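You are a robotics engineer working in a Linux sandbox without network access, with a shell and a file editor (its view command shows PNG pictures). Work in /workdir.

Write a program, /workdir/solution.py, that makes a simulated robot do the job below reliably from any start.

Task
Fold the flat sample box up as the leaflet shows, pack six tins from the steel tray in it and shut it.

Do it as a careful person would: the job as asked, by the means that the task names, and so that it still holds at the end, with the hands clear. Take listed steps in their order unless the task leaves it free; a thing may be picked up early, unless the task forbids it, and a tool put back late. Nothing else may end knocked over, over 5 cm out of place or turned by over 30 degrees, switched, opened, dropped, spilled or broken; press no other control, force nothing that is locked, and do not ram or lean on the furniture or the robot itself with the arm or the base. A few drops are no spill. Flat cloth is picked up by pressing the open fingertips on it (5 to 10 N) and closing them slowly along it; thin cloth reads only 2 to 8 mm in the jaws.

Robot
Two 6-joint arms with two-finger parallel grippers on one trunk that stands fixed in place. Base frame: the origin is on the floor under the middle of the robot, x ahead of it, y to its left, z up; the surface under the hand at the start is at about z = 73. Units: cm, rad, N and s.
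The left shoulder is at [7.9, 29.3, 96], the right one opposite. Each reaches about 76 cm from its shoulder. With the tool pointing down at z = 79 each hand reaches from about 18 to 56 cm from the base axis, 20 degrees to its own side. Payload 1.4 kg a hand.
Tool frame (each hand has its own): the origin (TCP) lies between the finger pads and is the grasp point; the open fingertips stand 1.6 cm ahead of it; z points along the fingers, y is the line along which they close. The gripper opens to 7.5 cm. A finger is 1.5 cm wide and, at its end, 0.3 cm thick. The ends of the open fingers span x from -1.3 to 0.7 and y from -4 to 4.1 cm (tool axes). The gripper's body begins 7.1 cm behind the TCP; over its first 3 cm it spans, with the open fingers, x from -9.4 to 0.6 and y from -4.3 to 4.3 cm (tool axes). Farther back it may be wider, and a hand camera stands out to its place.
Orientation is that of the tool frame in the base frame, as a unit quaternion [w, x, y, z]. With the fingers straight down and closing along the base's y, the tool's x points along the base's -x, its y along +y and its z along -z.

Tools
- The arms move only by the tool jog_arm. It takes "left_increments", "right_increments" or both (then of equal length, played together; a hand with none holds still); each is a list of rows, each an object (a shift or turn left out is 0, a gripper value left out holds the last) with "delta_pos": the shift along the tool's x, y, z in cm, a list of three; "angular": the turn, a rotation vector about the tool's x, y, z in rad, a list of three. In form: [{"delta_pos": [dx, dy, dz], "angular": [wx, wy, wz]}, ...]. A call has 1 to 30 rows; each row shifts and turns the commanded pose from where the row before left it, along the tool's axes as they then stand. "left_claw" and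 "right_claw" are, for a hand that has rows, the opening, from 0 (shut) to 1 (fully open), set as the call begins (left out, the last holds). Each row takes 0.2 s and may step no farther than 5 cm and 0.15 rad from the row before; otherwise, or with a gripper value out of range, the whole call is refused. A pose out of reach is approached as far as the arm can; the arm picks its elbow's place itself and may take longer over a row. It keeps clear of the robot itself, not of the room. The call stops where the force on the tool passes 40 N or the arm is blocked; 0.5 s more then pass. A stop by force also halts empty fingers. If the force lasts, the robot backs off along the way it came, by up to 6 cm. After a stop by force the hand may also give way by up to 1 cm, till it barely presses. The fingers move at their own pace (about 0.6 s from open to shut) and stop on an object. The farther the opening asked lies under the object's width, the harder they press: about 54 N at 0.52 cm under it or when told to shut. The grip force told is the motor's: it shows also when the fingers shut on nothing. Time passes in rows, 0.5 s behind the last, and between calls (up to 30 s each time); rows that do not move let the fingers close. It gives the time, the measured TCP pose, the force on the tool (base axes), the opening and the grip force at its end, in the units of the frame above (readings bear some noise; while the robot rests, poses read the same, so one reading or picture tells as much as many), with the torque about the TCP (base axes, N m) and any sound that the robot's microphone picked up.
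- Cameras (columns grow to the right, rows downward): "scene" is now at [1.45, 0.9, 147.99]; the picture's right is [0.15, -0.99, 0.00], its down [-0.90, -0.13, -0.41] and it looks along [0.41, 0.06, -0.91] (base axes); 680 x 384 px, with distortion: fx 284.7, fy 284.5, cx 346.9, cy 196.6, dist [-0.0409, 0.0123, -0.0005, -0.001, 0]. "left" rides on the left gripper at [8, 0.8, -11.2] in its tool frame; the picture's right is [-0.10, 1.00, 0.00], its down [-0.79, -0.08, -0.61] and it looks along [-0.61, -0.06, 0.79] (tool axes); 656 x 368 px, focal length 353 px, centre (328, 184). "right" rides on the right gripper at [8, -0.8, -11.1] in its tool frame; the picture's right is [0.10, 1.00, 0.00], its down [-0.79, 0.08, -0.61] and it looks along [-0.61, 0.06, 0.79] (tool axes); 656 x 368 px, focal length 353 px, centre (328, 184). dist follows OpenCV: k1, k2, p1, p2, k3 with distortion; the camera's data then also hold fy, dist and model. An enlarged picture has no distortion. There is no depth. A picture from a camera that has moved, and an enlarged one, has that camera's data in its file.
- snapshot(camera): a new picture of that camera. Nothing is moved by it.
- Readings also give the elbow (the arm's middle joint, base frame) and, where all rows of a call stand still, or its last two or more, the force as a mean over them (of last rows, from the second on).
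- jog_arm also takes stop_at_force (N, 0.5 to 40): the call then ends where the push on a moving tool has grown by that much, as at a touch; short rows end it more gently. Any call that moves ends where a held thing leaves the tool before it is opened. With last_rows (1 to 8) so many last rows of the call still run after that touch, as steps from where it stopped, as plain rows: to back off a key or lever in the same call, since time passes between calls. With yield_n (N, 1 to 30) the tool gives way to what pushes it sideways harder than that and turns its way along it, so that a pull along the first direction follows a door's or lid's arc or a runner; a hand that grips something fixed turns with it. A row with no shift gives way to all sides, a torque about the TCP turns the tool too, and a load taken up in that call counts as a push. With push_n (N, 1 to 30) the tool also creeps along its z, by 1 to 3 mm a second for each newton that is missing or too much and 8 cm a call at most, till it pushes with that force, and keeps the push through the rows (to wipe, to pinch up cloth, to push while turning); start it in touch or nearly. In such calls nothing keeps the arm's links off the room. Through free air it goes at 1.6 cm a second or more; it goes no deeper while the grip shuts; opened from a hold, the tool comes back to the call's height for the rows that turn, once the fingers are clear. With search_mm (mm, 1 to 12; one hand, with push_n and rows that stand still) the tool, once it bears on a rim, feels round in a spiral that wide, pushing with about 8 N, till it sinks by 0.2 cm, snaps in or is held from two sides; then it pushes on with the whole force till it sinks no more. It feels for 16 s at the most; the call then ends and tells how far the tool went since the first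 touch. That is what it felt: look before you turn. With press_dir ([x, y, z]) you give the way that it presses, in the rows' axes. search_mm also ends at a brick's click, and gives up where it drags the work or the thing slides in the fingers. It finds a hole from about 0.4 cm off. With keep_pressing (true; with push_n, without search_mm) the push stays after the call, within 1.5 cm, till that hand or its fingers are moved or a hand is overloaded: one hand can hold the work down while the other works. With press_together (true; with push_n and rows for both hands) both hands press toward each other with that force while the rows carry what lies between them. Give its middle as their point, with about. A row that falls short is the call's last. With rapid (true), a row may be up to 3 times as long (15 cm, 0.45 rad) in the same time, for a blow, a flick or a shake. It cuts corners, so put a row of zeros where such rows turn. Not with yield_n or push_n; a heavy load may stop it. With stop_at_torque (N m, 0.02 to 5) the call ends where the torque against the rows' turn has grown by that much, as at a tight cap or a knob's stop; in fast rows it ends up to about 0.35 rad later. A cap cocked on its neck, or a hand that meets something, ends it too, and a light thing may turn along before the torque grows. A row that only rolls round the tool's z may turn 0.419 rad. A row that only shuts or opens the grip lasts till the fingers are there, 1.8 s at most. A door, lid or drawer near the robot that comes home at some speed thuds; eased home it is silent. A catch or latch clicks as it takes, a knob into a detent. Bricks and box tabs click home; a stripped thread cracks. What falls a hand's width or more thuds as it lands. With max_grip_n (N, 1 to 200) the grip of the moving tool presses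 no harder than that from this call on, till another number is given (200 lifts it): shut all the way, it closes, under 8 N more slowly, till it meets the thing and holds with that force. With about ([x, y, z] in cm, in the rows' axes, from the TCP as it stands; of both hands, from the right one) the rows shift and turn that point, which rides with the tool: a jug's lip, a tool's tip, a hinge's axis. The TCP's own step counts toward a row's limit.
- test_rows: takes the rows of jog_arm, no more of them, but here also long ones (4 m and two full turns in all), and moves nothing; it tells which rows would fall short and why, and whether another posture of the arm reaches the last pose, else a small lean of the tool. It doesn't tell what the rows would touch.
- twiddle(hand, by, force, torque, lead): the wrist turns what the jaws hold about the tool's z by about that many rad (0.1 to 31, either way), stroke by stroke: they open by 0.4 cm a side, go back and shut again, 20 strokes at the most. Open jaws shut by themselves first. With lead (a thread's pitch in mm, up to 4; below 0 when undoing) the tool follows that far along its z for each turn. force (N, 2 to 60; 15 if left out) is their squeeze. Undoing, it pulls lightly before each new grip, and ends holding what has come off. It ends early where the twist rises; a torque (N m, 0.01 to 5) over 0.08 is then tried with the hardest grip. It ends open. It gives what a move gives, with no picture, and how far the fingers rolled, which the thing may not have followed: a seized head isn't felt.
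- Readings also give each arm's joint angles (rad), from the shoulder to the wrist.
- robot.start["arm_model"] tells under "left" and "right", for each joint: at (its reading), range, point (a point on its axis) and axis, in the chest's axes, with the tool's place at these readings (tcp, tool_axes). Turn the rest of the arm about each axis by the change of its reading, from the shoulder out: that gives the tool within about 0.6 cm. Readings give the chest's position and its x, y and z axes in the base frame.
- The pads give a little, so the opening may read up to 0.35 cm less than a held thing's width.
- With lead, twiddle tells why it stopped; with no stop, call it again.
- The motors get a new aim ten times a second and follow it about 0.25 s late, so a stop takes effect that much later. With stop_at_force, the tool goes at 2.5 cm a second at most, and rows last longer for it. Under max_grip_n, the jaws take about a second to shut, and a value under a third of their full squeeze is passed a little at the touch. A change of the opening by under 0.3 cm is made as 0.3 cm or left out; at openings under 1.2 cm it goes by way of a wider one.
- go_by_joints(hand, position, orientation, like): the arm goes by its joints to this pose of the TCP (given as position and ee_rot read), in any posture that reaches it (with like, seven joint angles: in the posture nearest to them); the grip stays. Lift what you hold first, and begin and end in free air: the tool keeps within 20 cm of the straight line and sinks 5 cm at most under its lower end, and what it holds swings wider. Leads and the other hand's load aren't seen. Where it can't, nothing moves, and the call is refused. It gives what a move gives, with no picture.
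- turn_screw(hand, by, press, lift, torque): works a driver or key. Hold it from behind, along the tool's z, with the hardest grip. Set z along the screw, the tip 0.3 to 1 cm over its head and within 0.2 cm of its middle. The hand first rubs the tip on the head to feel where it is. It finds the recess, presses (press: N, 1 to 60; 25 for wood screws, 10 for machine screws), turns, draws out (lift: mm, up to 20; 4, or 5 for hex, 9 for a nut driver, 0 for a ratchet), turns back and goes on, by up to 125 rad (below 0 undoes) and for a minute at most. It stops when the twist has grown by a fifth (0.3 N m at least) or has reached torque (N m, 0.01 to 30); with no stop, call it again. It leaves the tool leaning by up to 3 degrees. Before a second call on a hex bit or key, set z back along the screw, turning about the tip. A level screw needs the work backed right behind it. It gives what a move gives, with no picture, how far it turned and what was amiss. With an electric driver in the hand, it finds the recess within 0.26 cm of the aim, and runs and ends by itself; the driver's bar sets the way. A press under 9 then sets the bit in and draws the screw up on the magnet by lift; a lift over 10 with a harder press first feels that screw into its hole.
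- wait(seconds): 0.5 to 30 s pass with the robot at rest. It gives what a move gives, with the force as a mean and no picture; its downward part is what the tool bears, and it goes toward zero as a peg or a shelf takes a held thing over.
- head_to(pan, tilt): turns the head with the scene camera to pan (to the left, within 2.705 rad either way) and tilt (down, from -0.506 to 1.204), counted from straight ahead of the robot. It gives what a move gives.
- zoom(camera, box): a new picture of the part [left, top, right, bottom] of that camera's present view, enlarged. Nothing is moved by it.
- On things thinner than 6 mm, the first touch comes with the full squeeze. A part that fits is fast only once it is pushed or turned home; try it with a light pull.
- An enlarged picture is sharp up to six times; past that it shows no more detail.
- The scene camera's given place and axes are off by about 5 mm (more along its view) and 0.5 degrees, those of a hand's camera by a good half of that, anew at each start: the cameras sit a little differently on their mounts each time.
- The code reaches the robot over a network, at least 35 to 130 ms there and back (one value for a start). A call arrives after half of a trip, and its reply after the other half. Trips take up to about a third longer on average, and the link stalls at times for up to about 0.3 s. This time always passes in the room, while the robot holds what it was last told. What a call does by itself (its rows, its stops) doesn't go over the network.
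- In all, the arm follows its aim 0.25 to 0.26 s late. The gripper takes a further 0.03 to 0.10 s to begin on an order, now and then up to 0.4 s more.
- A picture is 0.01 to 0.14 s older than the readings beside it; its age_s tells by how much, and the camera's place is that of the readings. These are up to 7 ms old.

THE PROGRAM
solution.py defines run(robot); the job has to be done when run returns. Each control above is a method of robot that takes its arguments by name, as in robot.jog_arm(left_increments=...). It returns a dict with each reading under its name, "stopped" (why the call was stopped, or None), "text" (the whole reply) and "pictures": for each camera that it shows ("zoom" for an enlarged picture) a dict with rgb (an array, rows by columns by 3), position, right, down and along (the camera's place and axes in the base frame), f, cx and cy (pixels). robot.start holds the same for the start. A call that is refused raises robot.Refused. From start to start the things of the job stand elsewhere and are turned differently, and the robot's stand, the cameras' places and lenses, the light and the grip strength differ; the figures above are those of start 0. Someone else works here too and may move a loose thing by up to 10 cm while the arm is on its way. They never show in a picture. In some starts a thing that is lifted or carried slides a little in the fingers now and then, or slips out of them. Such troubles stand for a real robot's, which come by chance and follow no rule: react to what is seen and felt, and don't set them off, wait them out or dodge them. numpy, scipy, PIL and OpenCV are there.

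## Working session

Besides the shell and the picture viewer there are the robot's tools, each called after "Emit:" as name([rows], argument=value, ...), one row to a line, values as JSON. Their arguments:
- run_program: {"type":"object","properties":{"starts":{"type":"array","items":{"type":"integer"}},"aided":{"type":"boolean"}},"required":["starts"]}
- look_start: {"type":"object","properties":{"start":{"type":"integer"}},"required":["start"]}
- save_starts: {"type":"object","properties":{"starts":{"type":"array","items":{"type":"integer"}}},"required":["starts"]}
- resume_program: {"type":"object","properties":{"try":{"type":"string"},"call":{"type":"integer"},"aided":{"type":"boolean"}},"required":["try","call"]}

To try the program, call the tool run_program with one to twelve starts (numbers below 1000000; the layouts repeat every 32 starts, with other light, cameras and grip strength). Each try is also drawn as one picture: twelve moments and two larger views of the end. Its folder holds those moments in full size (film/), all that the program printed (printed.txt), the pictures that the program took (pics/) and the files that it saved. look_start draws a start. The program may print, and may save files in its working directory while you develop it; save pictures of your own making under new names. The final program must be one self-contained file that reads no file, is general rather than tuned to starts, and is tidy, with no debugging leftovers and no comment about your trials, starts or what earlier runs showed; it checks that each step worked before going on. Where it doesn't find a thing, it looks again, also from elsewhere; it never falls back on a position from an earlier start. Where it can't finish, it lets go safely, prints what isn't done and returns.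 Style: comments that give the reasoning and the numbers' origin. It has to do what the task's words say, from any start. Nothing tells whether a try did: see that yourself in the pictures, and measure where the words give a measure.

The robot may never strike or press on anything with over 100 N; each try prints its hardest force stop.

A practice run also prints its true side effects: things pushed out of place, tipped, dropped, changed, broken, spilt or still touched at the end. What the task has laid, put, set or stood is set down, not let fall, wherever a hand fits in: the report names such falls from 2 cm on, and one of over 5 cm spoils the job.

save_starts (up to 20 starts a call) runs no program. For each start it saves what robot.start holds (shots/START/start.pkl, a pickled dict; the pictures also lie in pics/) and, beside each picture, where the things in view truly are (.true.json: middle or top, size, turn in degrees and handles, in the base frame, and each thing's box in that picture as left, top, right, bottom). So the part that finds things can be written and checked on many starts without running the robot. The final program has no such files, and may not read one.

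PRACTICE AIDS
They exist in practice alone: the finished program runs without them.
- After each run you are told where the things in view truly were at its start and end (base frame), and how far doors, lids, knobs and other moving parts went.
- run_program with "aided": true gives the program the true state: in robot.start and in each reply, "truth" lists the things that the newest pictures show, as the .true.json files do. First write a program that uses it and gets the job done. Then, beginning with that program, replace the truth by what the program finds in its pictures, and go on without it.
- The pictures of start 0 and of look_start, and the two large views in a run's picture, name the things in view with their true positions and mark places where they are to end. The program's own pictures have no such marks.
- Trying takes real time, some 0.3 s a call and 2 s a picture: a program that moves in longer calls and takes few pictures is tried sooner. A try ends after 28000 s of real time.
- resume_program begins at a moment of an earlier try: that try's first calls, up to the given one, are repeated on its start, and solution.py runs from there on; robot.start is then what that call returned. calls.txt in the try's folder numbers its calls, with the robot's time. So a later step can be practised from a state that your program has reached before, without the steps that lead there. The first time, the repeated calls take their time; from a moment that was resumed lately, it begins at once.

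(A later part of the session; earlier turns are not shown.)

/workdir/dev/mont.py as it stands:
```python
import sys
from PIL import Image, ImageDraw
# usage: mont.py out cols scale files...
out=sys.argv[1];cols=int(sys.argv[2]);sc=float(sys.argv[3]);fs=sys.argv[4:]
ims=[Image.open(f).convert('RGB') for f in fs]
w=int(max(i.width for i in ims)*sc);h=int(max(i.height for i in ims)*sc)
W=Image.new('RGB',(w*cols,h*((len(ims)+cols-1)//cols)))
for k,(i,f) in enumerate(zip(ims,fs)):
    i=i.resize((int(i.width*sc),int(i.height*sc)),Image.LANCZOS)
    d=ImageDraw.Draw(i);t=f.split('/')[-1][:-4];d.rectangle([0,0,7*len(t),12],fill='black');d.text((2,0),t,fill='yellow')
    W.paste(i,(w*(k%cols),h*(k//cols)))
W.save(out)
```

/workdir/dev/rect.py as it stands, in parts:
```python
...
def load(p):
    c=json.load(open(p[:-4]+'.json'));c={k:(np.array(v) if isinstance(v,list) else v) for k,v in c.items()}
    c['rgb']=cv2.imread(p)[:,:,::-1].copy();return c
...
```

View /tmp/a.png

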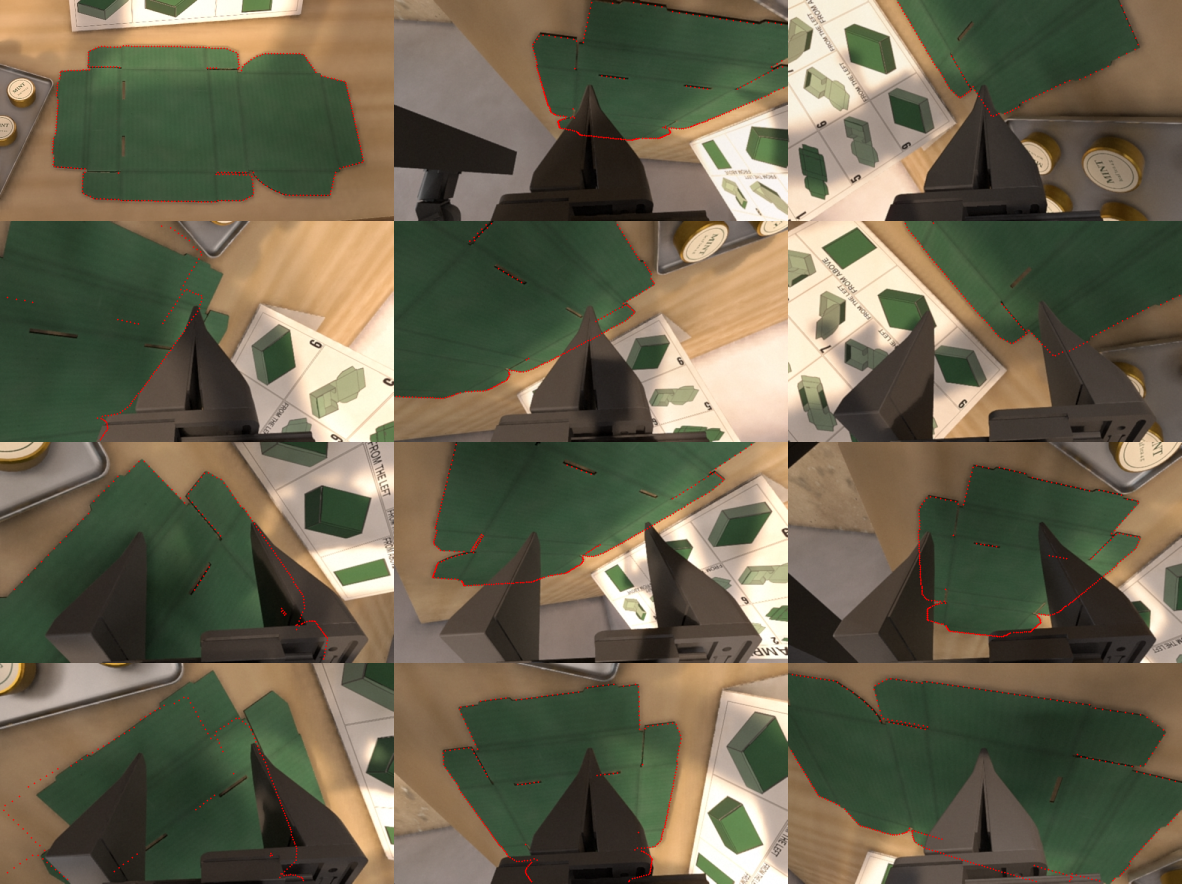

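```bash
cd /workdir && ls && ls dev dev/src runs && cat dev/lib0.py
```

```text
dev
pics
runs
shots
solution.py
start0
dev:
an1.py
e1.py
e2.py
e3.py
e4.py
kin.py
lib0.py
mont.py
rect.py
src
summ.py

dev/src:
a_geom.py
b_card.py
c_view.py

runs:
003_start3
004_start3
005_start3
006_start16
007_start15
008_start15
009_start15
010_start15
011_start21
012_start3
013_start15
013_start22
013_start8
import numpy as np
from scipy.spatial.transform import Rotation as Rot
def R_of(q): return Rot.from_quat([q[1],q[2],q[3],q[0]]).as_matrix()
def rot(v): return Rot.from_rotvec(v).as_matrix()
def unit(v): v=np.array(v,float); return v/np.linalg.norm(v)
def rows_to(p0,R0,p1,R1,step=4,astep=0.12):
    rv=Rot.from_matrix(R0.T@R1).as_rotvec()
    n=int(max(1,np.ceil(np.linalg.norm(p1-p0)/step),np.ceil(np.linalg.norm(rv)/astep)))
    rows=[];R=R0
    for i in range(n):
        rows.append({'delta_pos':list(R.T@(p1-p0)/n),'angular':list(rv/n)})
        R=R@Rot.from_rotvec(rv/n).as_matrix()
    return rows
D=np.diag([-1.,1,-1])
def ori(z,xhint):
    z=unit(z);x=np.array(xhint,float);x=unit(x-z*(x@z));return np.column_stack([x,np.cross(z,x),z])
TIP=np.array([-0.3,0,1.4])
np.set_printoptions(precision=2,suppress=True,linewidth=200)
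class Bot:
    def __init__(s,robot):
        s.r=robot;s.last=robot.start
        s.cmd={h:(np.array(s.last[h+'_position']),R_of(s.last[h+'_ee_rot'])) for h in ('left','right')}
        s.f=open('log.txt','w');s.n=0
    def log(s,*a): print(*a,file=s.f,flush=True)
    def path(s,h,pts,R=None,step=4,claw=None,quiet=False,**kw):
        rows=[]
        for p in pts:
            if isinstance(p,tuple): p,R=p
            R=s.cmd[h][1] if R is None else R
            p=np.array(p,float)-R@TIP
            rows+=rows_to(*s.cmd[h],p,R,step);s.cmd[h]=(p,R)
        if claw is not None: kw[h+'_claw']=claw
        for i in range(0,len(rows),30):
            r=s.r.jog_arm(**{h+'_increments':rows[i:i+30]},**kw);s.n+=1
            if r['stopped'] or 'out of reach' in r['text']:
                s.cmd[h]=(np.array(r[h+'_position']),R_of(r[h+'_ee_rot']));break
        s.last=r
        ex=[l for l in r['text'].split('\n') if not l.startswith(('left_','right_','chest','head','t:')) and 'allow a turn' not in l and 'so far' not in l]
        if not quiet or ex: s.log(s.n,h[0],'tip',s.loc(s.tip(h)),'err',r[h+'_position']-p,'F',r[h+'_wrist_force'],r['stopped'] or '',ex if not r['stopped'] and ex else '')
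        return r
    def loc(s,p): return p
    def tip(s,h): return np.array(s.last[h+'_position'])+R_of(s.last[h+'_ee_rot'])@TIP
    def ctip(s,h): return s.cmd[h][0]+s.cmd[h][1]@TIP
    def touch(s,h,f=8,step=0.4):
        for i in range(12):
            r=s.go(h,s.ctip(h)-[0,0,step],step=0.2,quiet=True)
            F=r[h+'_wrist_force'][2]
            if F>f: break
        s.log('touch',h,s.loc(s.tip(h)),s.loc(s.ctip(h)),r[h+'_wrist_force'])
        return s.tip(h)[2]+0.02*F
    def go(s,h,p,R=None,**kw): return s.path(h,[p],R,**kw)
    def snap(s,c='scene'):
        r=s.r.snapshot(camera=c);s.n+=1;s.last_truth=r.get('truth');return r
    def angles(s,r=None):
        r=r or s.last
        return {t['name'][16:]:t['now'] for t in r.get('truth',[]) if 'now' in t}
    def zoom_at(s,c,p,w):
        d=np.array(p)-c['position'];x=c['cx']+c['f']*(d@c['right'])/(d@c['along']);y=c['cy']+c['f']*(d@c['down'])/(d@c['along'])
        h=w*384/680;x=np.clip(x,w/2,680-w/2);y=np.clip(y,h/2,384-h/2);s.n+=1
        return s.r.zoom(camera='scene',box=[int(x-w/2),int(y-h/2),int(x+w/2),int(y+h/2)])
def boxframe(truth):
    t=[t for t in truth if t['name']=='flat sample box'][0]
    R=rot([0,0,np.radians(t['yaw']+180)]);c=np.array(t['centre']);c[2]=73
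    return c,R
```

```bash
cd /workdir && cat dev/src/a_geom.py dev/src/b_card.py dev/src/c_view.py dev/kin.py
```

```text
import cv2
import numpy as np
from scipy.spatial.transform import Rotation

X, Y, Z = np.eye(3)
rad, deg = np.radians, np.degrees


def unit(v):
    v = np.asarray(v, float)
    return v / np.linalg.norm(v, axis=-1, keepdims=True)


def rot(v):
    """Rotation matrix of a rotation vector."""
    angle = float(np.linalg.norm(v))
    if angle < 1e-12:
        return np.eye(3)
    x, y, z = np.asarray(v) / angle
    k = np.array([[0, -z, y], [z, 0, -x], [-y, x, 0]])
    return np.eye(3) + np.sin(angle) * k + (1 - np.cos(angle)) * k @ k


def rotvec(m):
    return Rotation.from_matrix(m).as_rotvec()


def frame(r=np.eye(3), p=(0, 0, 0)):
    t = np.eye(4)
    t[:3, :3], t[:3, 3] = r, p
    return t


def inverse(t):
    return frame(t[:3, :3].T, -t[:3, :3].T @ t[:3, 3])


def apply(t, points):
    return np.asarray(points, float) @ t[:3, :3].T + t[:3, 3]


def turn_about(point, v):
    """The rigid motion that turns by the rotation vector v about a point."""
    r = rot(v)
    return frame(r, point - r @ point)


def axes(z, x_hint):
    """Tool axes with the fingers along z and x as near to x_hint as can be."""
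    z = unit(z)
    x = unit(x_hint - z * (z @ np.asarray(x_hint, float)))
    return np.column_stack([x, np.cross(z, x), z])


# ---------------------------------------------------------------- the card
# Box frame: the origin is under the middle of the floor panel, v (its y) runs
# toward the front wall, u (its x) toward the "far" side, z up. The net was
# measured in rectified, enlarged pictures of the flat box (cm).
CARD = 0.3
SIDE_U, SIDE_TOP = 9.65, 14.62
EAR_V, WALL_V = 7.33, 7.66
RIM_V, INNER_V, INNER_END = 12.56, 13.24, 17.9
WING_U, FLAP_V, FLAP_END = 9.21, -26.9, -31.1


class Panel:
    """A rigid piece of the net, hinged to its parent along a crease."""

    def __init__(self, parent, pivot, outward, outline, creases):
        self.parent = parent
        self.pivot = np.array([*pivot, CARD / 2])
        self.outward = np.array([*outward, 0.0])
        self.axis = np.cross(self.outward, Z)  # a positive turn lifts the panel
        self.outline = np.array(outline, float)
        ends = np.roll(self.outline, -1, axis=0)
        along = unit(ends - self.outline)
        area = np.sum(self.outline[:, 0] * ends[:, 1] - self.outline[:, 1] * ends[:, 0])
        self.normals = np.sign(area) * np.column_stack([along[:, 1], -along[:, 0]])
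        self.cuts = [(a, b, n) for i, (a, b, n) in enumerate(zip(self.outline, ends, self.normals))
                     if i not in creases]

    def outside(self, points):
        """How far points of the flat net lie outside the (convex) outline."""
        return (points[..., :2] @ self.normals.T - np.sum(self.outline * self.normals, 1)).max(-1)


def build_net():
    def band(w0, v0, w1, v1):
        return [(w0, v0), (w1, v1), (-w1, v1), (-w0, v0)]

    net = {"floor": Panel(None, (0, 0), (1, 0), band(SIDE_U, -WALL_V, SIDE_U, WALL_V), (0, 1, 2, 3))}
    net["front"] = Panel("floor", (0, WALL_V), (0, 1), band(9.87, WALL_V, 9.87, RIM_V), (1, 3))
    net["rim"] = Panel("front", (0, RIM_V), (0, 1), band(9.45, RIM_V, 9.4, INNER_V), (1, 3))
    net["inner"] = Panel("rim", (0, INNER_V), (0, 1), band(9.4, INNER_V, 9.08, INNER_END), (1, 3))
    net["back"] = Panel("floor", (0, -WALL_V), (0, -1), band(9.72, -WALL_V, 9.72, -RIM_V), (1, 3))
    net["lid"] = Panel("back", (0, -RIM_V), (0, -1), band(9.3, -RIM_V, 9.3, FLAP_V), (0, 1, 2, 3))
    net["flap"] = Panel("lid", (0, FLAP_V), (0, -1), band(8.8, FLAP_V, 7.55, FLAP_END), (3,))
    wing = [(WING_U, -13.35), (10.1, -13.55), (10.7, -13.95), (11.8, -15.05), (12.6, -16.3),
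            (13.35, -17.8), (13.35, -24.75), (WING_U, -26.45)]
    for name, s in (("far", 1), ("near", -1)):
        side = [(SIDE_U, -EAR_V), (SIDE_TOP, -EAR_V), (SIDE_TOP, EAR_V), (SIDE_U, EAR_V)]
        net[name] = Panel("floor", (s * SIDE_U, 0), (s, 0), np.multiply(side, (s, 1)), (0, 2, 3))
        ear = [(10.05, EAR_V), (14.43, EAR_V), (14.43, 11.15), (13.4, 13.15), (10.05, 13.15)]
        for end, e in (("front", 1), ("back", -1)):
            net[f"{name} {end} ear"] = Panel(name, (0, e * EAR_V), (0, e), np.multiply(ear, (s, e)), (0,))
        net[f"{name} wing"] = Panel("lid", (s * WING_U, 0), (s, 0), np.multiply(wing, (s, 1)), (7,))
    # The inner wall's free edge carries two tabs, and the floor two slots for them.
    for a, b, v in ((-9.08, -7.3, INNER_END), (-6.9, -3.8, 18.2), (-3.4, 3.4, INNER_END),
                    (3.8, 6.9, 18.2), (7.3, 9.08, INNER_END)):
        net["inner"].cuts.append((np.array([a, v]), np.array([b, v]), np.array([0.0, 1.0])))
    for s in (1, -1):
        for v, n in ((6.7, 1.0), (7.2, -1.0)):
            net["floor"].cuts.append((np.array([s * 3.7, v]), np.array([s * 7.0, v]), np.array([0.0, n])))
    return net


NET = build_net()
CREASES = [name for name in NET if name != "floor"]


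def panel_frames(angles, base=np.eye(4)):
    """For each panel, the motion that takes it from the flat net to its place."""
    frames = {"floor": base}
    for name in CREASES:
        panel = NET[name]
        frames[name] = frames[panel.parent] @ turn_about(panel.pivot, rad(angles.get(name, 0.0)) * panel.axis)
    return frames


def cut_samples(pitch=0.5):
    """Points on the cut edges, on both faces: panel, place, outward direction, face's normal."""
    rows = []
    for k, panel in enumerate(NET.values()):
        for a, b, n in panel.cuts:
            count = max(1, int(np.linalg.norm(b - a) / pitch))
            for t in (np.arange(count) + 0.5) / count:
                for z, face in ((CARD, 1), (0, -1)):
                    rows.append([k, *(a + t * (b - a)), z, *n, 0, 0, 0, face])
    rows = np.array(rows)
    return rows[:, 0].astype(int), rows[:, 1:4], rows[:, 4:7], rows[:, 7:10]


CUT_PANEL, CUT_POINT, CUT_OUT, CUT_FACE = cut_samples()


# ---------------------------------------------------------------- pictures
class View:
    """One picture, with its camera's pose (camera to base) and lens."""

    def __init__(self, picture):
        self.rgb = np.asarray(picture["rgb"], np.float32)
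        r = np.column_stack([picture["right"], picture["down"], picture["along"]])
        self.pose = frame(Rotation.from_matrix(r).as_matrix(), picture["position"])
        self.focal = np.array([picture["f"], picture.get("fy", picture["f"])])
        self.centre = np.array([picture["cx"], picture["cy"]]) - 0.5  # as array indices
        self.dist = np.array(picture.get("dist", np.zeros(5)), float)
        self.size = np.array(self.rgb.shape[1::-1])
        smooth = cv2.GaussianBlur(self.rgb, (0, 0), 0.7)
        # Green minus red is linear in a mixed pixel, so it places an edge truly;
        # divided by the brightness it tells card (0.2) from wood (-0.07) and greys (0).
        self.excess = smooth[..., 1] - smooth[..., 0]
        self.level = smooth[..., 1] + smooth[..., 0] + 10
        self.hidden = np.zeros(self.excess.shape, np.uint8)

    def project(self, points, pose=None):
        local = apply(inverse(self.pose if pose is None else pose), points)
        xy = np.clip(local[..., :2] / np.maximum(local[..., 2:], 1e-2), -3, 3)
        if self.dist.any():
            k1, k2, p1, p2, k3 = self.dist
            x, y = xy[..., 0], xy[..., 1]
            r2 = x * x + y * y
            gain = 1 + r2 * (k1 + r2 * (k2 + r2 * k3))
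            xy = np.stack([x * gain + 2 * p1 * x * y + p2 * (r2 + 2 * x * x),
                           y * gain + p1 * (r2 + 2 * y * y) + 2 * p2 * x * y], -1)
        return xy * self.focal + self.centre

    def onto_plane(self, pixels, height):
        """Where the rays through these pixels meet a level plane."""
        xy = (np.asarray(pixels, float).reshape(-1, 2) - self.centre) / self.focal
        if self.dist.any():
            xy = cv2.undistortPoints(xy[:, None], np.eye(3), self.dist)[:, 0]
        rays = np.column_stack([xy, np.ones(len(xy))]) @ self.pose[:3, :3].T
        eye = self.pose[:3, 3]
        return eye + rays * ((height - eye[2]) / np.minimum(rays[:, 2:], -1e-3))

    @staticmethod
    def sample(image, pixels):
        at = np.asarray(pixels, np.float32)
        flat = at.reshape(-1, at.shape[-2], 2)
        values = cv2.remap(image, flat[..., 0], flat[..., 1], cv2.INTER_LINEAR, borderMode=cv2.BORDER_REPLICATE)
        return values.reshape(at.shape[:-1] + image.shape[2:])

    def shows(self, pixels, margin=3):
        inside = np.all((pixels > margin) & (pixels < self.size - 1 - margin), -1)
        index = np.clip(pixels, 0, self.size - 1).astype(int)
        return inside & (self.hidden[index[..., 1], index[..., 0]] == 0)

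    def hide(self, points, pose=None, grow=0):
        """Mark the picture of a convex body, given by its corners, as not telling anything."""
        local = apply(inverse(self.pose if pose is None else pose), points)
        if (local[:, 2] > 1).sum() >= 3:
            hull = cv2.convexHull(self.project(points[local[:, 2] > 1], pose).astype(np.int32))
            cv2.fillConvexPoly(self.hidden, hull, 1)
            if grow:
                cv2.polylines(self.hidden, [hull], True, 1, 2 * grow)


GREEN = 0.09  # between the card's 0.2 and the 0.04 that a colour cast gives to grey


def first_panel_hit(frames, eye, targets):
    """For rays from the eye through the targets: the nearest panel's share of the way (inf: none)."""
    nearest = np.full(len(targets), np.inf)
    for name, panel in NET.items():
        back = inverse(frames[name])
        start, rays = apply(back, eye), (targets - eye) @ back[:3, :3].T
        face = CARD if start[2] > CARD / 2 else 0.0
        share = (face - start[2]) / np.where(np.abs(rays[:, 2]) < 1e-9, 1e-9, rays[:, 2])
        hit = (share > 0) & (panel.outside(start + share[:, None] * rays) < 0)
        nearest = np.where(hit, np.minimum(nearest, share), nearest)
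    return nearest


def place_cuts(frames, index):
    stack = np.array(list(frames[name] for name in NET))[CUT_PANEL[index]]
    turn = stack[:, :3, :3]
    return [np.einsum("nij,nj->ni", turn, CUT_POINT[index]) + stack[:, :3, 3],
            np.einsum("nij,nj->ni", turn, CUT_OUT[index]), np.einsum("nij,nj->ni", turn, CUT_FACE[index])]


def visible_cuts(view, pose, frames):
    """The cut edges at which this view should show green turning into something else.

    Gives their indices, pixels and outward directions in the picture. The cut
    itself is brown, so an edge shows against other card too if the cut faces the eye.
    """
    index = np.arange(len(CUT_PANEL))
    points, out, face = place_cuts(frames, index)
    eye = pose[:3, 3]
    sight = unit(eye - points)
    pixels = view.project(points, pose)
    keep = (np.sum(face * sight, 1) > 0.12) & view.shows(pixels)
    index, points, out, face, sight, pixels = (a[keep] for a in (index, points, out, face, sight, pixels))
    along = unit(view.project(points + 0.05 * np.cross(out, face), pose) - pixels + 1e-9)
    normal = np.column_stack([along[:, 1], -along[:, 0]])
    normal *= np.sign(np.sum(normal * (view.project(points + 0.05 * out, pose) - pixels), 1))[:, None]
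    distance = np.linalg.norm(eye - points, axis=1)
    pixel_size = distance / view.focal[0]
    unblocked = first_panel_hit(frames, eye, points - 0.1 * out) > 1 - 0.25 / distance
    cut_shows = CARD * np.sum(out * sight, 1) > 1.6 * pixel_size
    beside = points + (normal @ pose[:3, :2].T) * np.maximum(3 * pixel_size, 0.12)[:, None]
    on_table = np.isinf(first_panel_hit(frames, eye, beside))
    keep = unblocked & (cut_shows | on_table)
    return index[keep], pixels[keep], normal[keep]


def edge_strength(view, pixels, normal, reach):
    """Along each normal, at every pixel within reach: how clearly green ends there (0 to 1)."""
    steps = np.arange(-reach - 3, reach + 4)
    line = pixels[:, None] + steps[None, :, None] * normal[:, None]
    excess, level = view.sample(view.excess, line), view.sample(view.level, line)
    inner = (excess[:, :-6] + excess[:, 1:-5]) / (level[:, :-6] + level[:, 1:-5])
    fall = (excess[:, 2:-4] - excess[:, 4:-2]) / np.minimum(level[:, 1:-5], 400)
    outer = np.minimum(excess[:, 4:-2] / level[:, 4:-2], excess[:, 5:-1] / level[:, 5:-1])
    good = (inner > GREEN) & (outer < 0.7 * inner) & view.shows(line[:, 1:-5]) & view.shows(line[:, 5:-1])
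    return np.where(good, np.maximum(fall, 0), 0.0)


def find_edges(view, pixels, normal, reach):
    """The nearest clear end of the green along each normal: offset in pixels, or nan."""
    if not len(pixels):
        return np.zeros(0)
    strength = edge_strength(view, pixels, normal, reach)
    peak = (strength[:, 1:-1] >= strength[:, :-2]) & (strength[:, 1:-1] >= strength[:, 2:]) & (strength[:, 1:-1] > 0.035)
    offsets = np.arange(-reach + 1, reach)
    merit = np.where(peak, np.minimum(strength[:, 1:-1], 0.1) * np.exp(-(offsets / (0.7 * reach)) ** 2), 0)
    best = merit.argmax(1)
    rows = np.arange(len(best))
    a, b, c = strength[rows, best], strength[rows, best + 1], strength[rows, best + 2]
    fine = np.where((a > 0) & (c > 0), 0.5 * (a - c) / np.minimum(a - 2 * b + c, -1e-6), 0)
    return np.where(merit.max(1) > 0, offsets[best] + fine, np.nan)


def fit_edges(views, model, x, mean, weight, reaches=(14, 8, 5, 4, 3), noise=1.5):
    """Gauss-Newton fit of x so that the model's cut edges lie on those seen.

    model(x) gives the panels' frames and a pose for each view; mean and weight (an
    inverse covariance) are the prior. Neighbouring samples share their errors, hence
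    a noise of over a pixel. Gives x, its weight, and the edges expected and found.
    """
    x = np.array(x, float)
    for reach in reaches:
        frames, poses = model(x)
        matches, expected, found = [], [], []
        for view, pose in zip(views, poses):
            index, pixels, normal = visible_cuts(view, pose, frames)
            offset = find_edges(view, pixels, normal, reach)
            ok = ~np.isnan(offset)
            matches.append((index[ok], pixels[ok] + offset[ok, None] * normal[ok], normal[ok]))
            expected.append(index)
            found.append(index[ok])

        def misfit(at):
            frames, poses = model(at)
            return np.concatenate([np.sum((view.project(place_cuts(frames, index)[0], pose) - seen) * normal, 1)
                                   for view, pose, (index, seen, normal) in zip(views, poses, matches)])

        error = misfit(x)
        slope = np.column_stack([(misfit(x + 1e-3 * e) - error) / 1e-3 for e in np.eye(len(x))])
        step = np.zeros(len(x))
        for _ in range(5):
            trust = 1 / (1 + ((error + slope @ step) / (0.25 * reach)) ** 2) ** 2 / (noise * max(1, reach / 4)) ** 2
            total = weight + slope.T @ (slope * trust[:, None])
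            step = np.linalg.solve(total, weight @ (mean - x) - slope.T @ (trust * error))
        x += step
    close = np.abs(error + slope @ step) < 1.5
    return x, total, np.concatenate(expected), np.concatenate(found)[close]
import numpy as np,pickle
from scipy.spatial.transform import Rotation as Rot
def rot(v): return Rot.from_rotvec(v).as_matrix()
class Kin:
    def __init__(s,m,chest=(0,0,96)):
        k=[0,1,3,4,5,6]
        s.at=np.array(m['at'])[k];s.rng=np.array(m['range'])[k];s.pt=np.array(m['point'])[k]+chest;s.ax=np.array(m['axis'])[k]
        s.ax/=np.linalg.norm(s.ax,axis=1)[:,None]
        s.tcp=np.array(m['tcp'])+chest;s.R0=np.array(m['tool_axes']).T
    def fk(s,q):
        R=np.eye(3);t=np.zeros(3);A=[];P=[]
        for i in range(6):
            A.append(R@s.ax[i]);P.append(R@s.pt[i]+t)
            a=s.ax[i];th=q[i]-s.at[i];K=np.array([[0,-a[2],a[1]],[a[2],0,-a[0]],[-a[1],a[0],0]])
            Q=np.eye(3)+np.sin(th)*K+(1-np.cos(th))*K@K
            t=t+R@(s.pt[i]-Q@s.pt[i]);R=R@Q
        return R@s.tcp+t,R@s.R0,np.array(A),np.array(P)
    def ik(s,p,R,q=None,n=40):
        q=s.at.copy() if q is None else q.copy()
        for it in range(n):
            p0,R0,A,P=s.fk(q)
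            e=np.r_[p-p0,20*Rot.from_matrix(R@R0.T).as_rotvec()]
            if np.linalg.norm(e)<0.02: break
            J=np.vstack([np.cross(A,p0-P).T,20*A.T])
            dq=np.linalg.solve(J.T@J+1.0*np.eye(6),J.T@e)
            dq*=min(1,0.4/np.abs(dq).max())
            q=np.clip(q+dq,s.rng[:,0],s.rng[:,1])
        return q,np.linalg.norm(e)
d=pickle.load(open('/workdir/shots/0/start.pkl','rb'))
K={h:Kin(d['arm_model'][h]) for h in ('left','right')}
D=np.diag([-1.,1,-1])
if __name__=='__main__':
    # max radial distance from the base joint for a tool pitched outward by t (deg)
    k=K['right']
    for z in (75,80,90):
      for t in (-60,-45,-30,-15,0,15,30,45,60):
        ok=[];q=None
        for x in np.arange(10,85,1.):
            R=rot([0,-np.radians(t),0])@D
            q,e=k.ik(np.array([x,-30,z]),R,np.array([0,.8,1.4,.6,1.57,0]))
            if e<0.1: ok.append(x-6)
        print(z,t,(ok[0],ok[-1]) if ok else None)
```

View /workdir/start0/pics/000_scene.png

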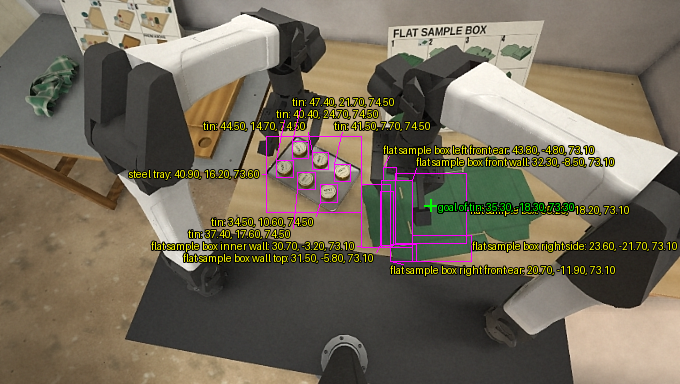

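```bash
cd /workdir && ls pics | head -30; ls runs/003_start3 runs/003_start3/pics runs/012_start3; cat dev/e3.py; cat dev/an1.py; cat dev/e4.py
```

```text
runs/003_start3:
calls.txt
film
film.png
pics
printed.txt
solution.py

runs/003_start3/pics:
000_left.json
000_left.png
000_right.json
000_right.png
000_scene.json
000_scene.png
005_scene.json
005_scene.png
006_zoom.json
006_zoom.png
007_zoom.json
007_zoom.png
008_zoom.json
008_zoom.png
009_zoom.json
009_zoom.png
010_zoom.json
010_zoom.png
011_zoom.json
011_zoom.png
012_zoom.json
012_zoom.png
013_zoom.json
013_zoom.png
014_zoom.json
014_zoom.png
015_zoom.json
015_zoom.png
016_zoom.json
016_zoom.png

runs/012_start3:
calls.txt
film
film.png
log.txt
pics
printed.txt
solution.py
def run(robot):
    b=Bot(robot)
    b.go('left',[30,38,95],rot([0,0,.3])@D,claw=0)
    b.go('right',[34,-36,95],D,claw=0)
    robot.head_to(pan=-0.1,tilt=1.1);b.n+=1
    r=b.snap();c=r['pictures']['scene'];C,Q=boxframe(r['truth']);W=lambda u,v,z:C+Q@[u,v,z]
    b.loc=lambda p:(p-C)@Q
    RL=ori(Q@[0.2,-0.8,-1],Q@[-.3,1,0])
    b.go('left',W(3,0,8),RL);b.go('left',W(3,0,2.0),step=2);b.touch('left',8)
    b.go('left',b.ctip('left')-Q@[4.5,0,0],step=0.5);b.go('left',b.ctip('left')+Q@[0.8,0,-0.8],step=0.5)
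    r=b.snap();C,Q=boxframe(r['truth']);b.log(C)
    RR=ori(Q@[0.45,0.25,-1],Q@[0,-1,0])
    def show(tag):
        r=b.snap('right');b.log(tag,'M',b.last['right_moment'],{k:v for k,v in b.angles(r).items() if abs(v)>0.5},[b.loc(np.array(t['centre'])) for t in r['truth'] if t['name']=='flat sample box'])
    b.go('right',W(-16.5,-2,10),RR);b.go('right',W(-16.5,-2,-1.5),step=2);show('down')
    def arc(a,r=3.7): a=np.radians(a);return W(-9.65-r*np.cos(a)-0.5*np.sin(a),-2,0.15+r*np.sin(a)-0.5*np.cos(a))
    b.go('right',arc(-20),step=0.5);show('under')
    for a in (20,40,60,90,110,130,150):
        b.path('right',[arc(x) for x in range(-10,a+1,10)],step=1);show(a)
        b.path('right',[arc(x) for x in range(a,max(-11,a-91),-10)],step=1);show('back')
    for i in range(2):
        robot.wait(seconds=20);show('wait')
import pickle,sys,glob
exec(''.join(open(f'/workdir/dev/src/{n}.py').read() for n in ('a_geom','b_card','c_view')))
np.set_printoptions(precision=2,suppress=True,linewidth=200)
def tool(r,h):
    q=r[h+'_ee_rot'];return frame(Rotation.from_quat([*q[1:],q[0]]).as_matrix(),r[h+'_position'])
def draw(view,pose,frames):
    im=view.rgb.astype(np.uint8)[:,:,::-1].copy()
    idx,px,n=visible_cuts(view,pose,frames)
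    for p in px: cv2.circle(im,(int(round(p[0])),int(round(p[1]))),1,(0,0,255),-1)
    im[view.hidden>0]//=2
    return im
def coarse(view,pose,frames,rng=7):
    pts=np.concatenate([apply(frames['floor'],np.c_[np.mgrid[-18:18.1:1,-34:21.1:1].reshape(2,-1).T,np.full(37*56,.3)])])
    loc=apply(inverse(frames['floor']),pts)
    d=np.min([p.outside(loc) for p in NET.values()],0)
    sign=np.clip(-d/0.5,-1,1)*(np.abs(d)<3)
    g=view.excess/view.level;ev=np.where(g>GREEN,1.,np.where(g<-0.04,-1.,0.)).astype(np.float32);ev[view.level<60]=0
    ev=cv2.GaussianBlur(ev,(0,0),3)
    best=None
    for a in np.arange(-rng,rng+.1,1.):
      for b in np.arange(-rng,rng+.1,1.):
        P=pose@frame(rot(rad([a,b,0])));px=view.project(pts,P)
        s=(view.sample(ev,px[None])[0]*sign*view.shows(px))
        s=np.minimum(s,0).sum()
        if best is None or s>best[0]: best=(s,P)
    return best[1]
if __name__=='__main__':
  for R in sys.argv[1:]:
    d=pickle.load(open(R+'/data.pkl','rb'))
    t=[t for t in d['truth'] if t['name']=='flat sample box'][0]
    B=frame(rot([0,0,rad(t['yaw']+180)]),[*t['centre'][:2],73]);fr=panel_frames({},B)
    ims=[];out=[]
    for h,r,p in [('scene',None,d['zoom'])]+d['views']:
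        v=View(p);P0=v.pose;P1=coarse(v,P0,fr) if r else P0
        mod=lambda x:(fr,[P1@frame(rot(rad(x[3:])),x[:3])])
        x,W,ex,fo=fit_edges([v],mod,np.zeros(6),np.zeros(6),np.diag(1/np.array([2,2,2,4,4,4.])**2),reaches=(24,18,14,10,8,5,4,3))
        P=mod(x)[1][0];ims.append(draw(v,P,fr)[:368,:656])
        if r is None: print('scene',x,len(ex),len(fo));continue
        T=tool(r,h);Tt=P@inverse(P0)@T
        sd=np.sqrt(np.diag(np.linalg.inv(W)))
        print(h[0],'dTCP',Tt[:3,3]-T[:3,3],'dR(tool)',deg(rotvec(T[:3,:3].T@Tt[:3,:3])),len(ex),len(fo),'sd %.2f %.2f'%(sd[:3].max(),sd[3:].max()),np.array(r[h+'_joint angles'])[[0,1,3,4,5,6]])
        out.append((h,r,P0,P,W,len(ex),len(fo)))
    pickle.dump(out,open(R+'/fits.pkl','wb'))
    ims=[cv2.resize(i,None,fx=.6,fy=.6,interpolation=cv2.INTER_AREA) for i in ims[:12]]
    cv2.imwrite('/tmp/a.png',np.vstack([np.hstack(ims[i:i+3]) for i in range(0,12,3)]))
import pickle
def run(robot):
    b=Bot(robot)
    park={'left':([30,38,95],rot([0,0,.3])@D),'right':([34,-42,95],D)}
    for h in park: b.go(h,*park[h],claw=0)
    robot.head_to(pan=-0.1,tilt=1.1);b.n+=1
    r=b.snap();c=r['pictures']['scene'];C,Q=boxframe(r['truth']);W=lambda u,v,z:C+Q@[u,v,z]
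    data={'start':robot.start,'truth':r['truth'],'scene':c,'zoom':b.zoom_at(c,W(0,-6,0),250)['pictures']['zoom'],'views':[]}
    rng=np.random.default_rng(int(abs(C[0])*100))
    for h,s in (('left',1),('right',-1)):
        k=Kin(robot.start['arm_model'][h]);base=np.array([6,30*s,0]);n=0
        while n<14:
            P=W(rng.uniform(-12,12),rng.uniform(-4,18) if s>0 else rng.uniform(-28,10),rng.uniform(5,14))
            rr=unit((P-base)*[1,1,0]);tt=np.cross([0,0,1],rr)
            z=unit(rr*rng.uniform(-0.4,1.0)+tt*rng.uniform(-.6,.6)-[0,0,1])
            R=ori(z,-rr)@rot([0,0,rng.uniform(-1.5,1.5)])
            look=P+R@[8,0,-12.6];d=R@[-.8,0,.6];d=R@[-.45,0,.9];hit=look+d*(73-look[2])/d[2];l=(hit-C)@Q
            if d[2]>-0.4 or abs(l[0])>12 or not -28<l[1]<16: continue
            q,e=k.ik(P-R@TIP,R)
            if e>0.05 or np.min(np.minimum(q-k.rng[:,0],k.rng[:,1]-q))<0.12 or look[0]<22: continue
            n+=1
            try: r=robot.go_by_joints(hand=h,position=list(P-R@TIP),orientation=list(np.roll(Rot.from_matrix(R).as_quat(),1)),like=list(np.insert(q,2,0)))
            except robot.Refused as ex: b.log('refused',ex);continue
            b.log(h,r['t'],np.array(r[h+'_position'])-(P-R@TIP),r['stopped'])
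            if n in (5,10): r=robot.jog_arm(**{h+'_increments':[{}]*5,h+'_claw':1.0 if n==5 else 0.0})
            p=robot.snapshot(camera=h)
            r.pop('pictures',None)
            data['views'].append((h,r,p['pictures'][h]))
        r=robot.go_by_joints(hand=h,position=park[h][0],orientation=list(np.roll(Rot.from_matrix(park[h][1]).as_quat(),1)))
    pickle.dump(data,open('data.pkl','wb'))
```

```bash
cd /workdir && python3 dev/mont.py /tmp/a.png 4 0.5 runs/003_start3/pics/0{06,07,08,09,10,11,12,13,14,15,16}_zoom.png
```

```text
(no output)
```

View /tmp/a.png

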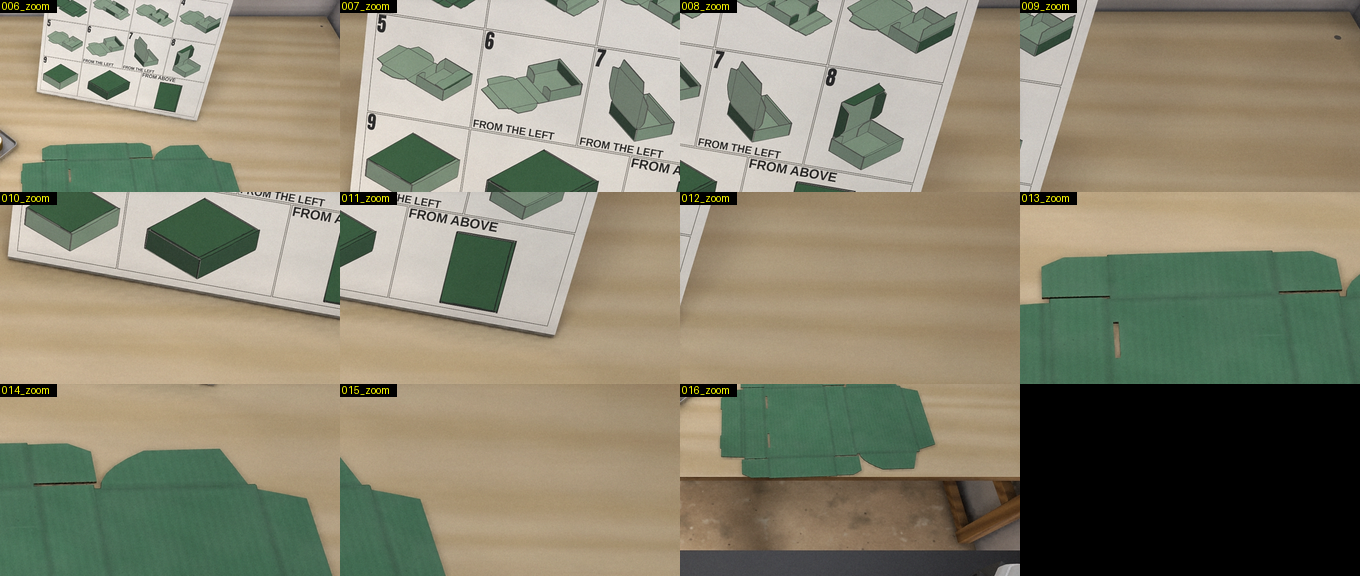

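```bash
cd /workdir && python3 -c "
import pickle,numpy as np
np.set_printoptions(precision=3,suppress=True,linewidth=200)
for s in (0,5):
  d=pickle.load(open(f'shots/{s}/start.pkl','rb'))
  print([k for k in d])
  for h in ('left','right'):
    m=d['arm_model'][h]
    print(h,list(m))
    for k in m: print(k,np.array(m[k]).tolist())
  print(d['chest position'],d['chest axes'])
  break
for s in range(0,32,4):
  d=pickle.load(open(f'shots/{s}/start.pkl','rb'));print(d['chest position'],d['arm_model']['left']['point'][0],d['arm_model']['right']['point'][0])
"; python3 -c "import mujoco" ; pip list 2>/dev/null | head -40
```

```text
['stopped', 'text', 't', 'left_position', 'left_ee_rot', 'left_wrist_force', 'left_moment', 'left_grip_width', 'left_gripper_force', 'left_joint angles', 'left_elbow', 'right_position', 'right_ee_rot', 'right_wrist_force', 'right_moment', 'right_grip_width', 'right_gripper_force', 'right_joint angles', 'right_elbow', 'chest position', 'chest axes', 'head pan, tilt', 'pictures', 'arm_model']
left ['at', 'range', 'point', 'axis', 'slides', 'tcp', 'tool_axes']
at [0.355, 0.34523, 0.0, 1.56556, 1.22662, 1.56556, 0.35029]
range [[-2.58309, 3.01942], [-1.53589, 2.05949], [0.0, 0.0], [0.03491, 3.05433], [-1.53589, 1.53589], [0.03491, 3.10669], [-2.05949, 2.05949]]
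point [[6.0, 30.0, -4.09], [7.87, 29.3, 0.0], [7.87, 29.3, 0.0], [16.25, 26.2, 24.84], [39.79, 17.47, 22.33], [43.52, 16.09, 14.95], [39.82, 17.44, 11.4]]
axis [[0.0, 0.0, -1.0], [0.3476, 0.9376, 0.0], [0.0, 0.0, 0.0], [0.3476, 0.9376, 0.0], [0.3476, 0.9376, 0.0], [0.9376, -0.3476, 0.0042], [-0.0021, 0.0064, 1.0]]
slides [False, False, False, False, False, False, False]
tcp [35.45, 17.38, -1.71]
tool_axes [[-1.0, 0.0048, -0.0021], [0.0048, 1.0, -0.0064], [0.0021, -0.0064, -1.0]]
right ['at', 'range', 'point', 'axis', 'slides', 'tcp', 'tool_axes']
at [0.74875, 0.2522, 0.0, 1.52559, 1.36188, 1.56678, 0.74351]
range [[-2.58309, 3.01942], [-1.53589, 2.05949], [0.0, 0.0], [0.03491, 3.05433], [-1.53589, 1.53589], [0.03491, 3.10669], [-2.05949, 2.05949]]
point [[6.0, -30.0, -4.09], [7.46, -28.64, 0.0], [7.46, -28.64, 0.0], [12.29, -24.15, 25.56], [30.76, -6.99, 26.4], [33.66, -4.3, 19.01], [30.76, -6.97, 15.47]]
axis [[0.0, 0.0, 1.0], [-0.6807, 0.7326, 0.0], [0.0, 0.0, 0.0], [-0.6807, 0.7326, 0.0], [-0.6807, 0.7326, 0.0], [-0.7326, -0.6807, -0.0018], [-0.0015, 0.0042, -1.0]]
slides [False, False, False, False, False, False, False]
tcp [26.35, -6.94, 2.38]
tool_axes [[-1.0, -0.0051, 0.0014], [-0.0051, 1.0, 0.0042], [-0.0015, 0.0042, -1.0]]
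[0.0, 0.01, 96.01] [[1.0, 0.0, 0.0], [0.0, 1.0, 0.0], [0.0, 0.0, 1.0]]
[0.0, 0.01, 96.01] [6.0, 30.0, -4.09] [6.0, -30.0, -4.09]
[-0.01, 0.0, 95.98] [6.0, 30.0, -4.09] [6.0, -30.0, -4.09]
[0.0, -0.0, 96.0] [6.0, 30.0, -4.09] [6.0, -30.0, -4.09]
[-0.01, -0.0, 96.02] [6.0, 30.0, -4.09] [6.0, -30.0, -4.09]
[0.01, 0.0, 96.01] [6.0, 30.0, -4.09] [6.0, -30.0, -4.09]
[0.01, -0.0, 95.98] [6.0, 30.0, -4.09] [6.0, -30.0, -4.09]
[0.0, -0.0, 96.0] [6.0, 30.0, -4.09] [6.0, -30.0, -4.09]
[-0.01, 0.0, 96.0] [6.0, 30.0, -4.09] [6.0, -30.0, -4.09]
```

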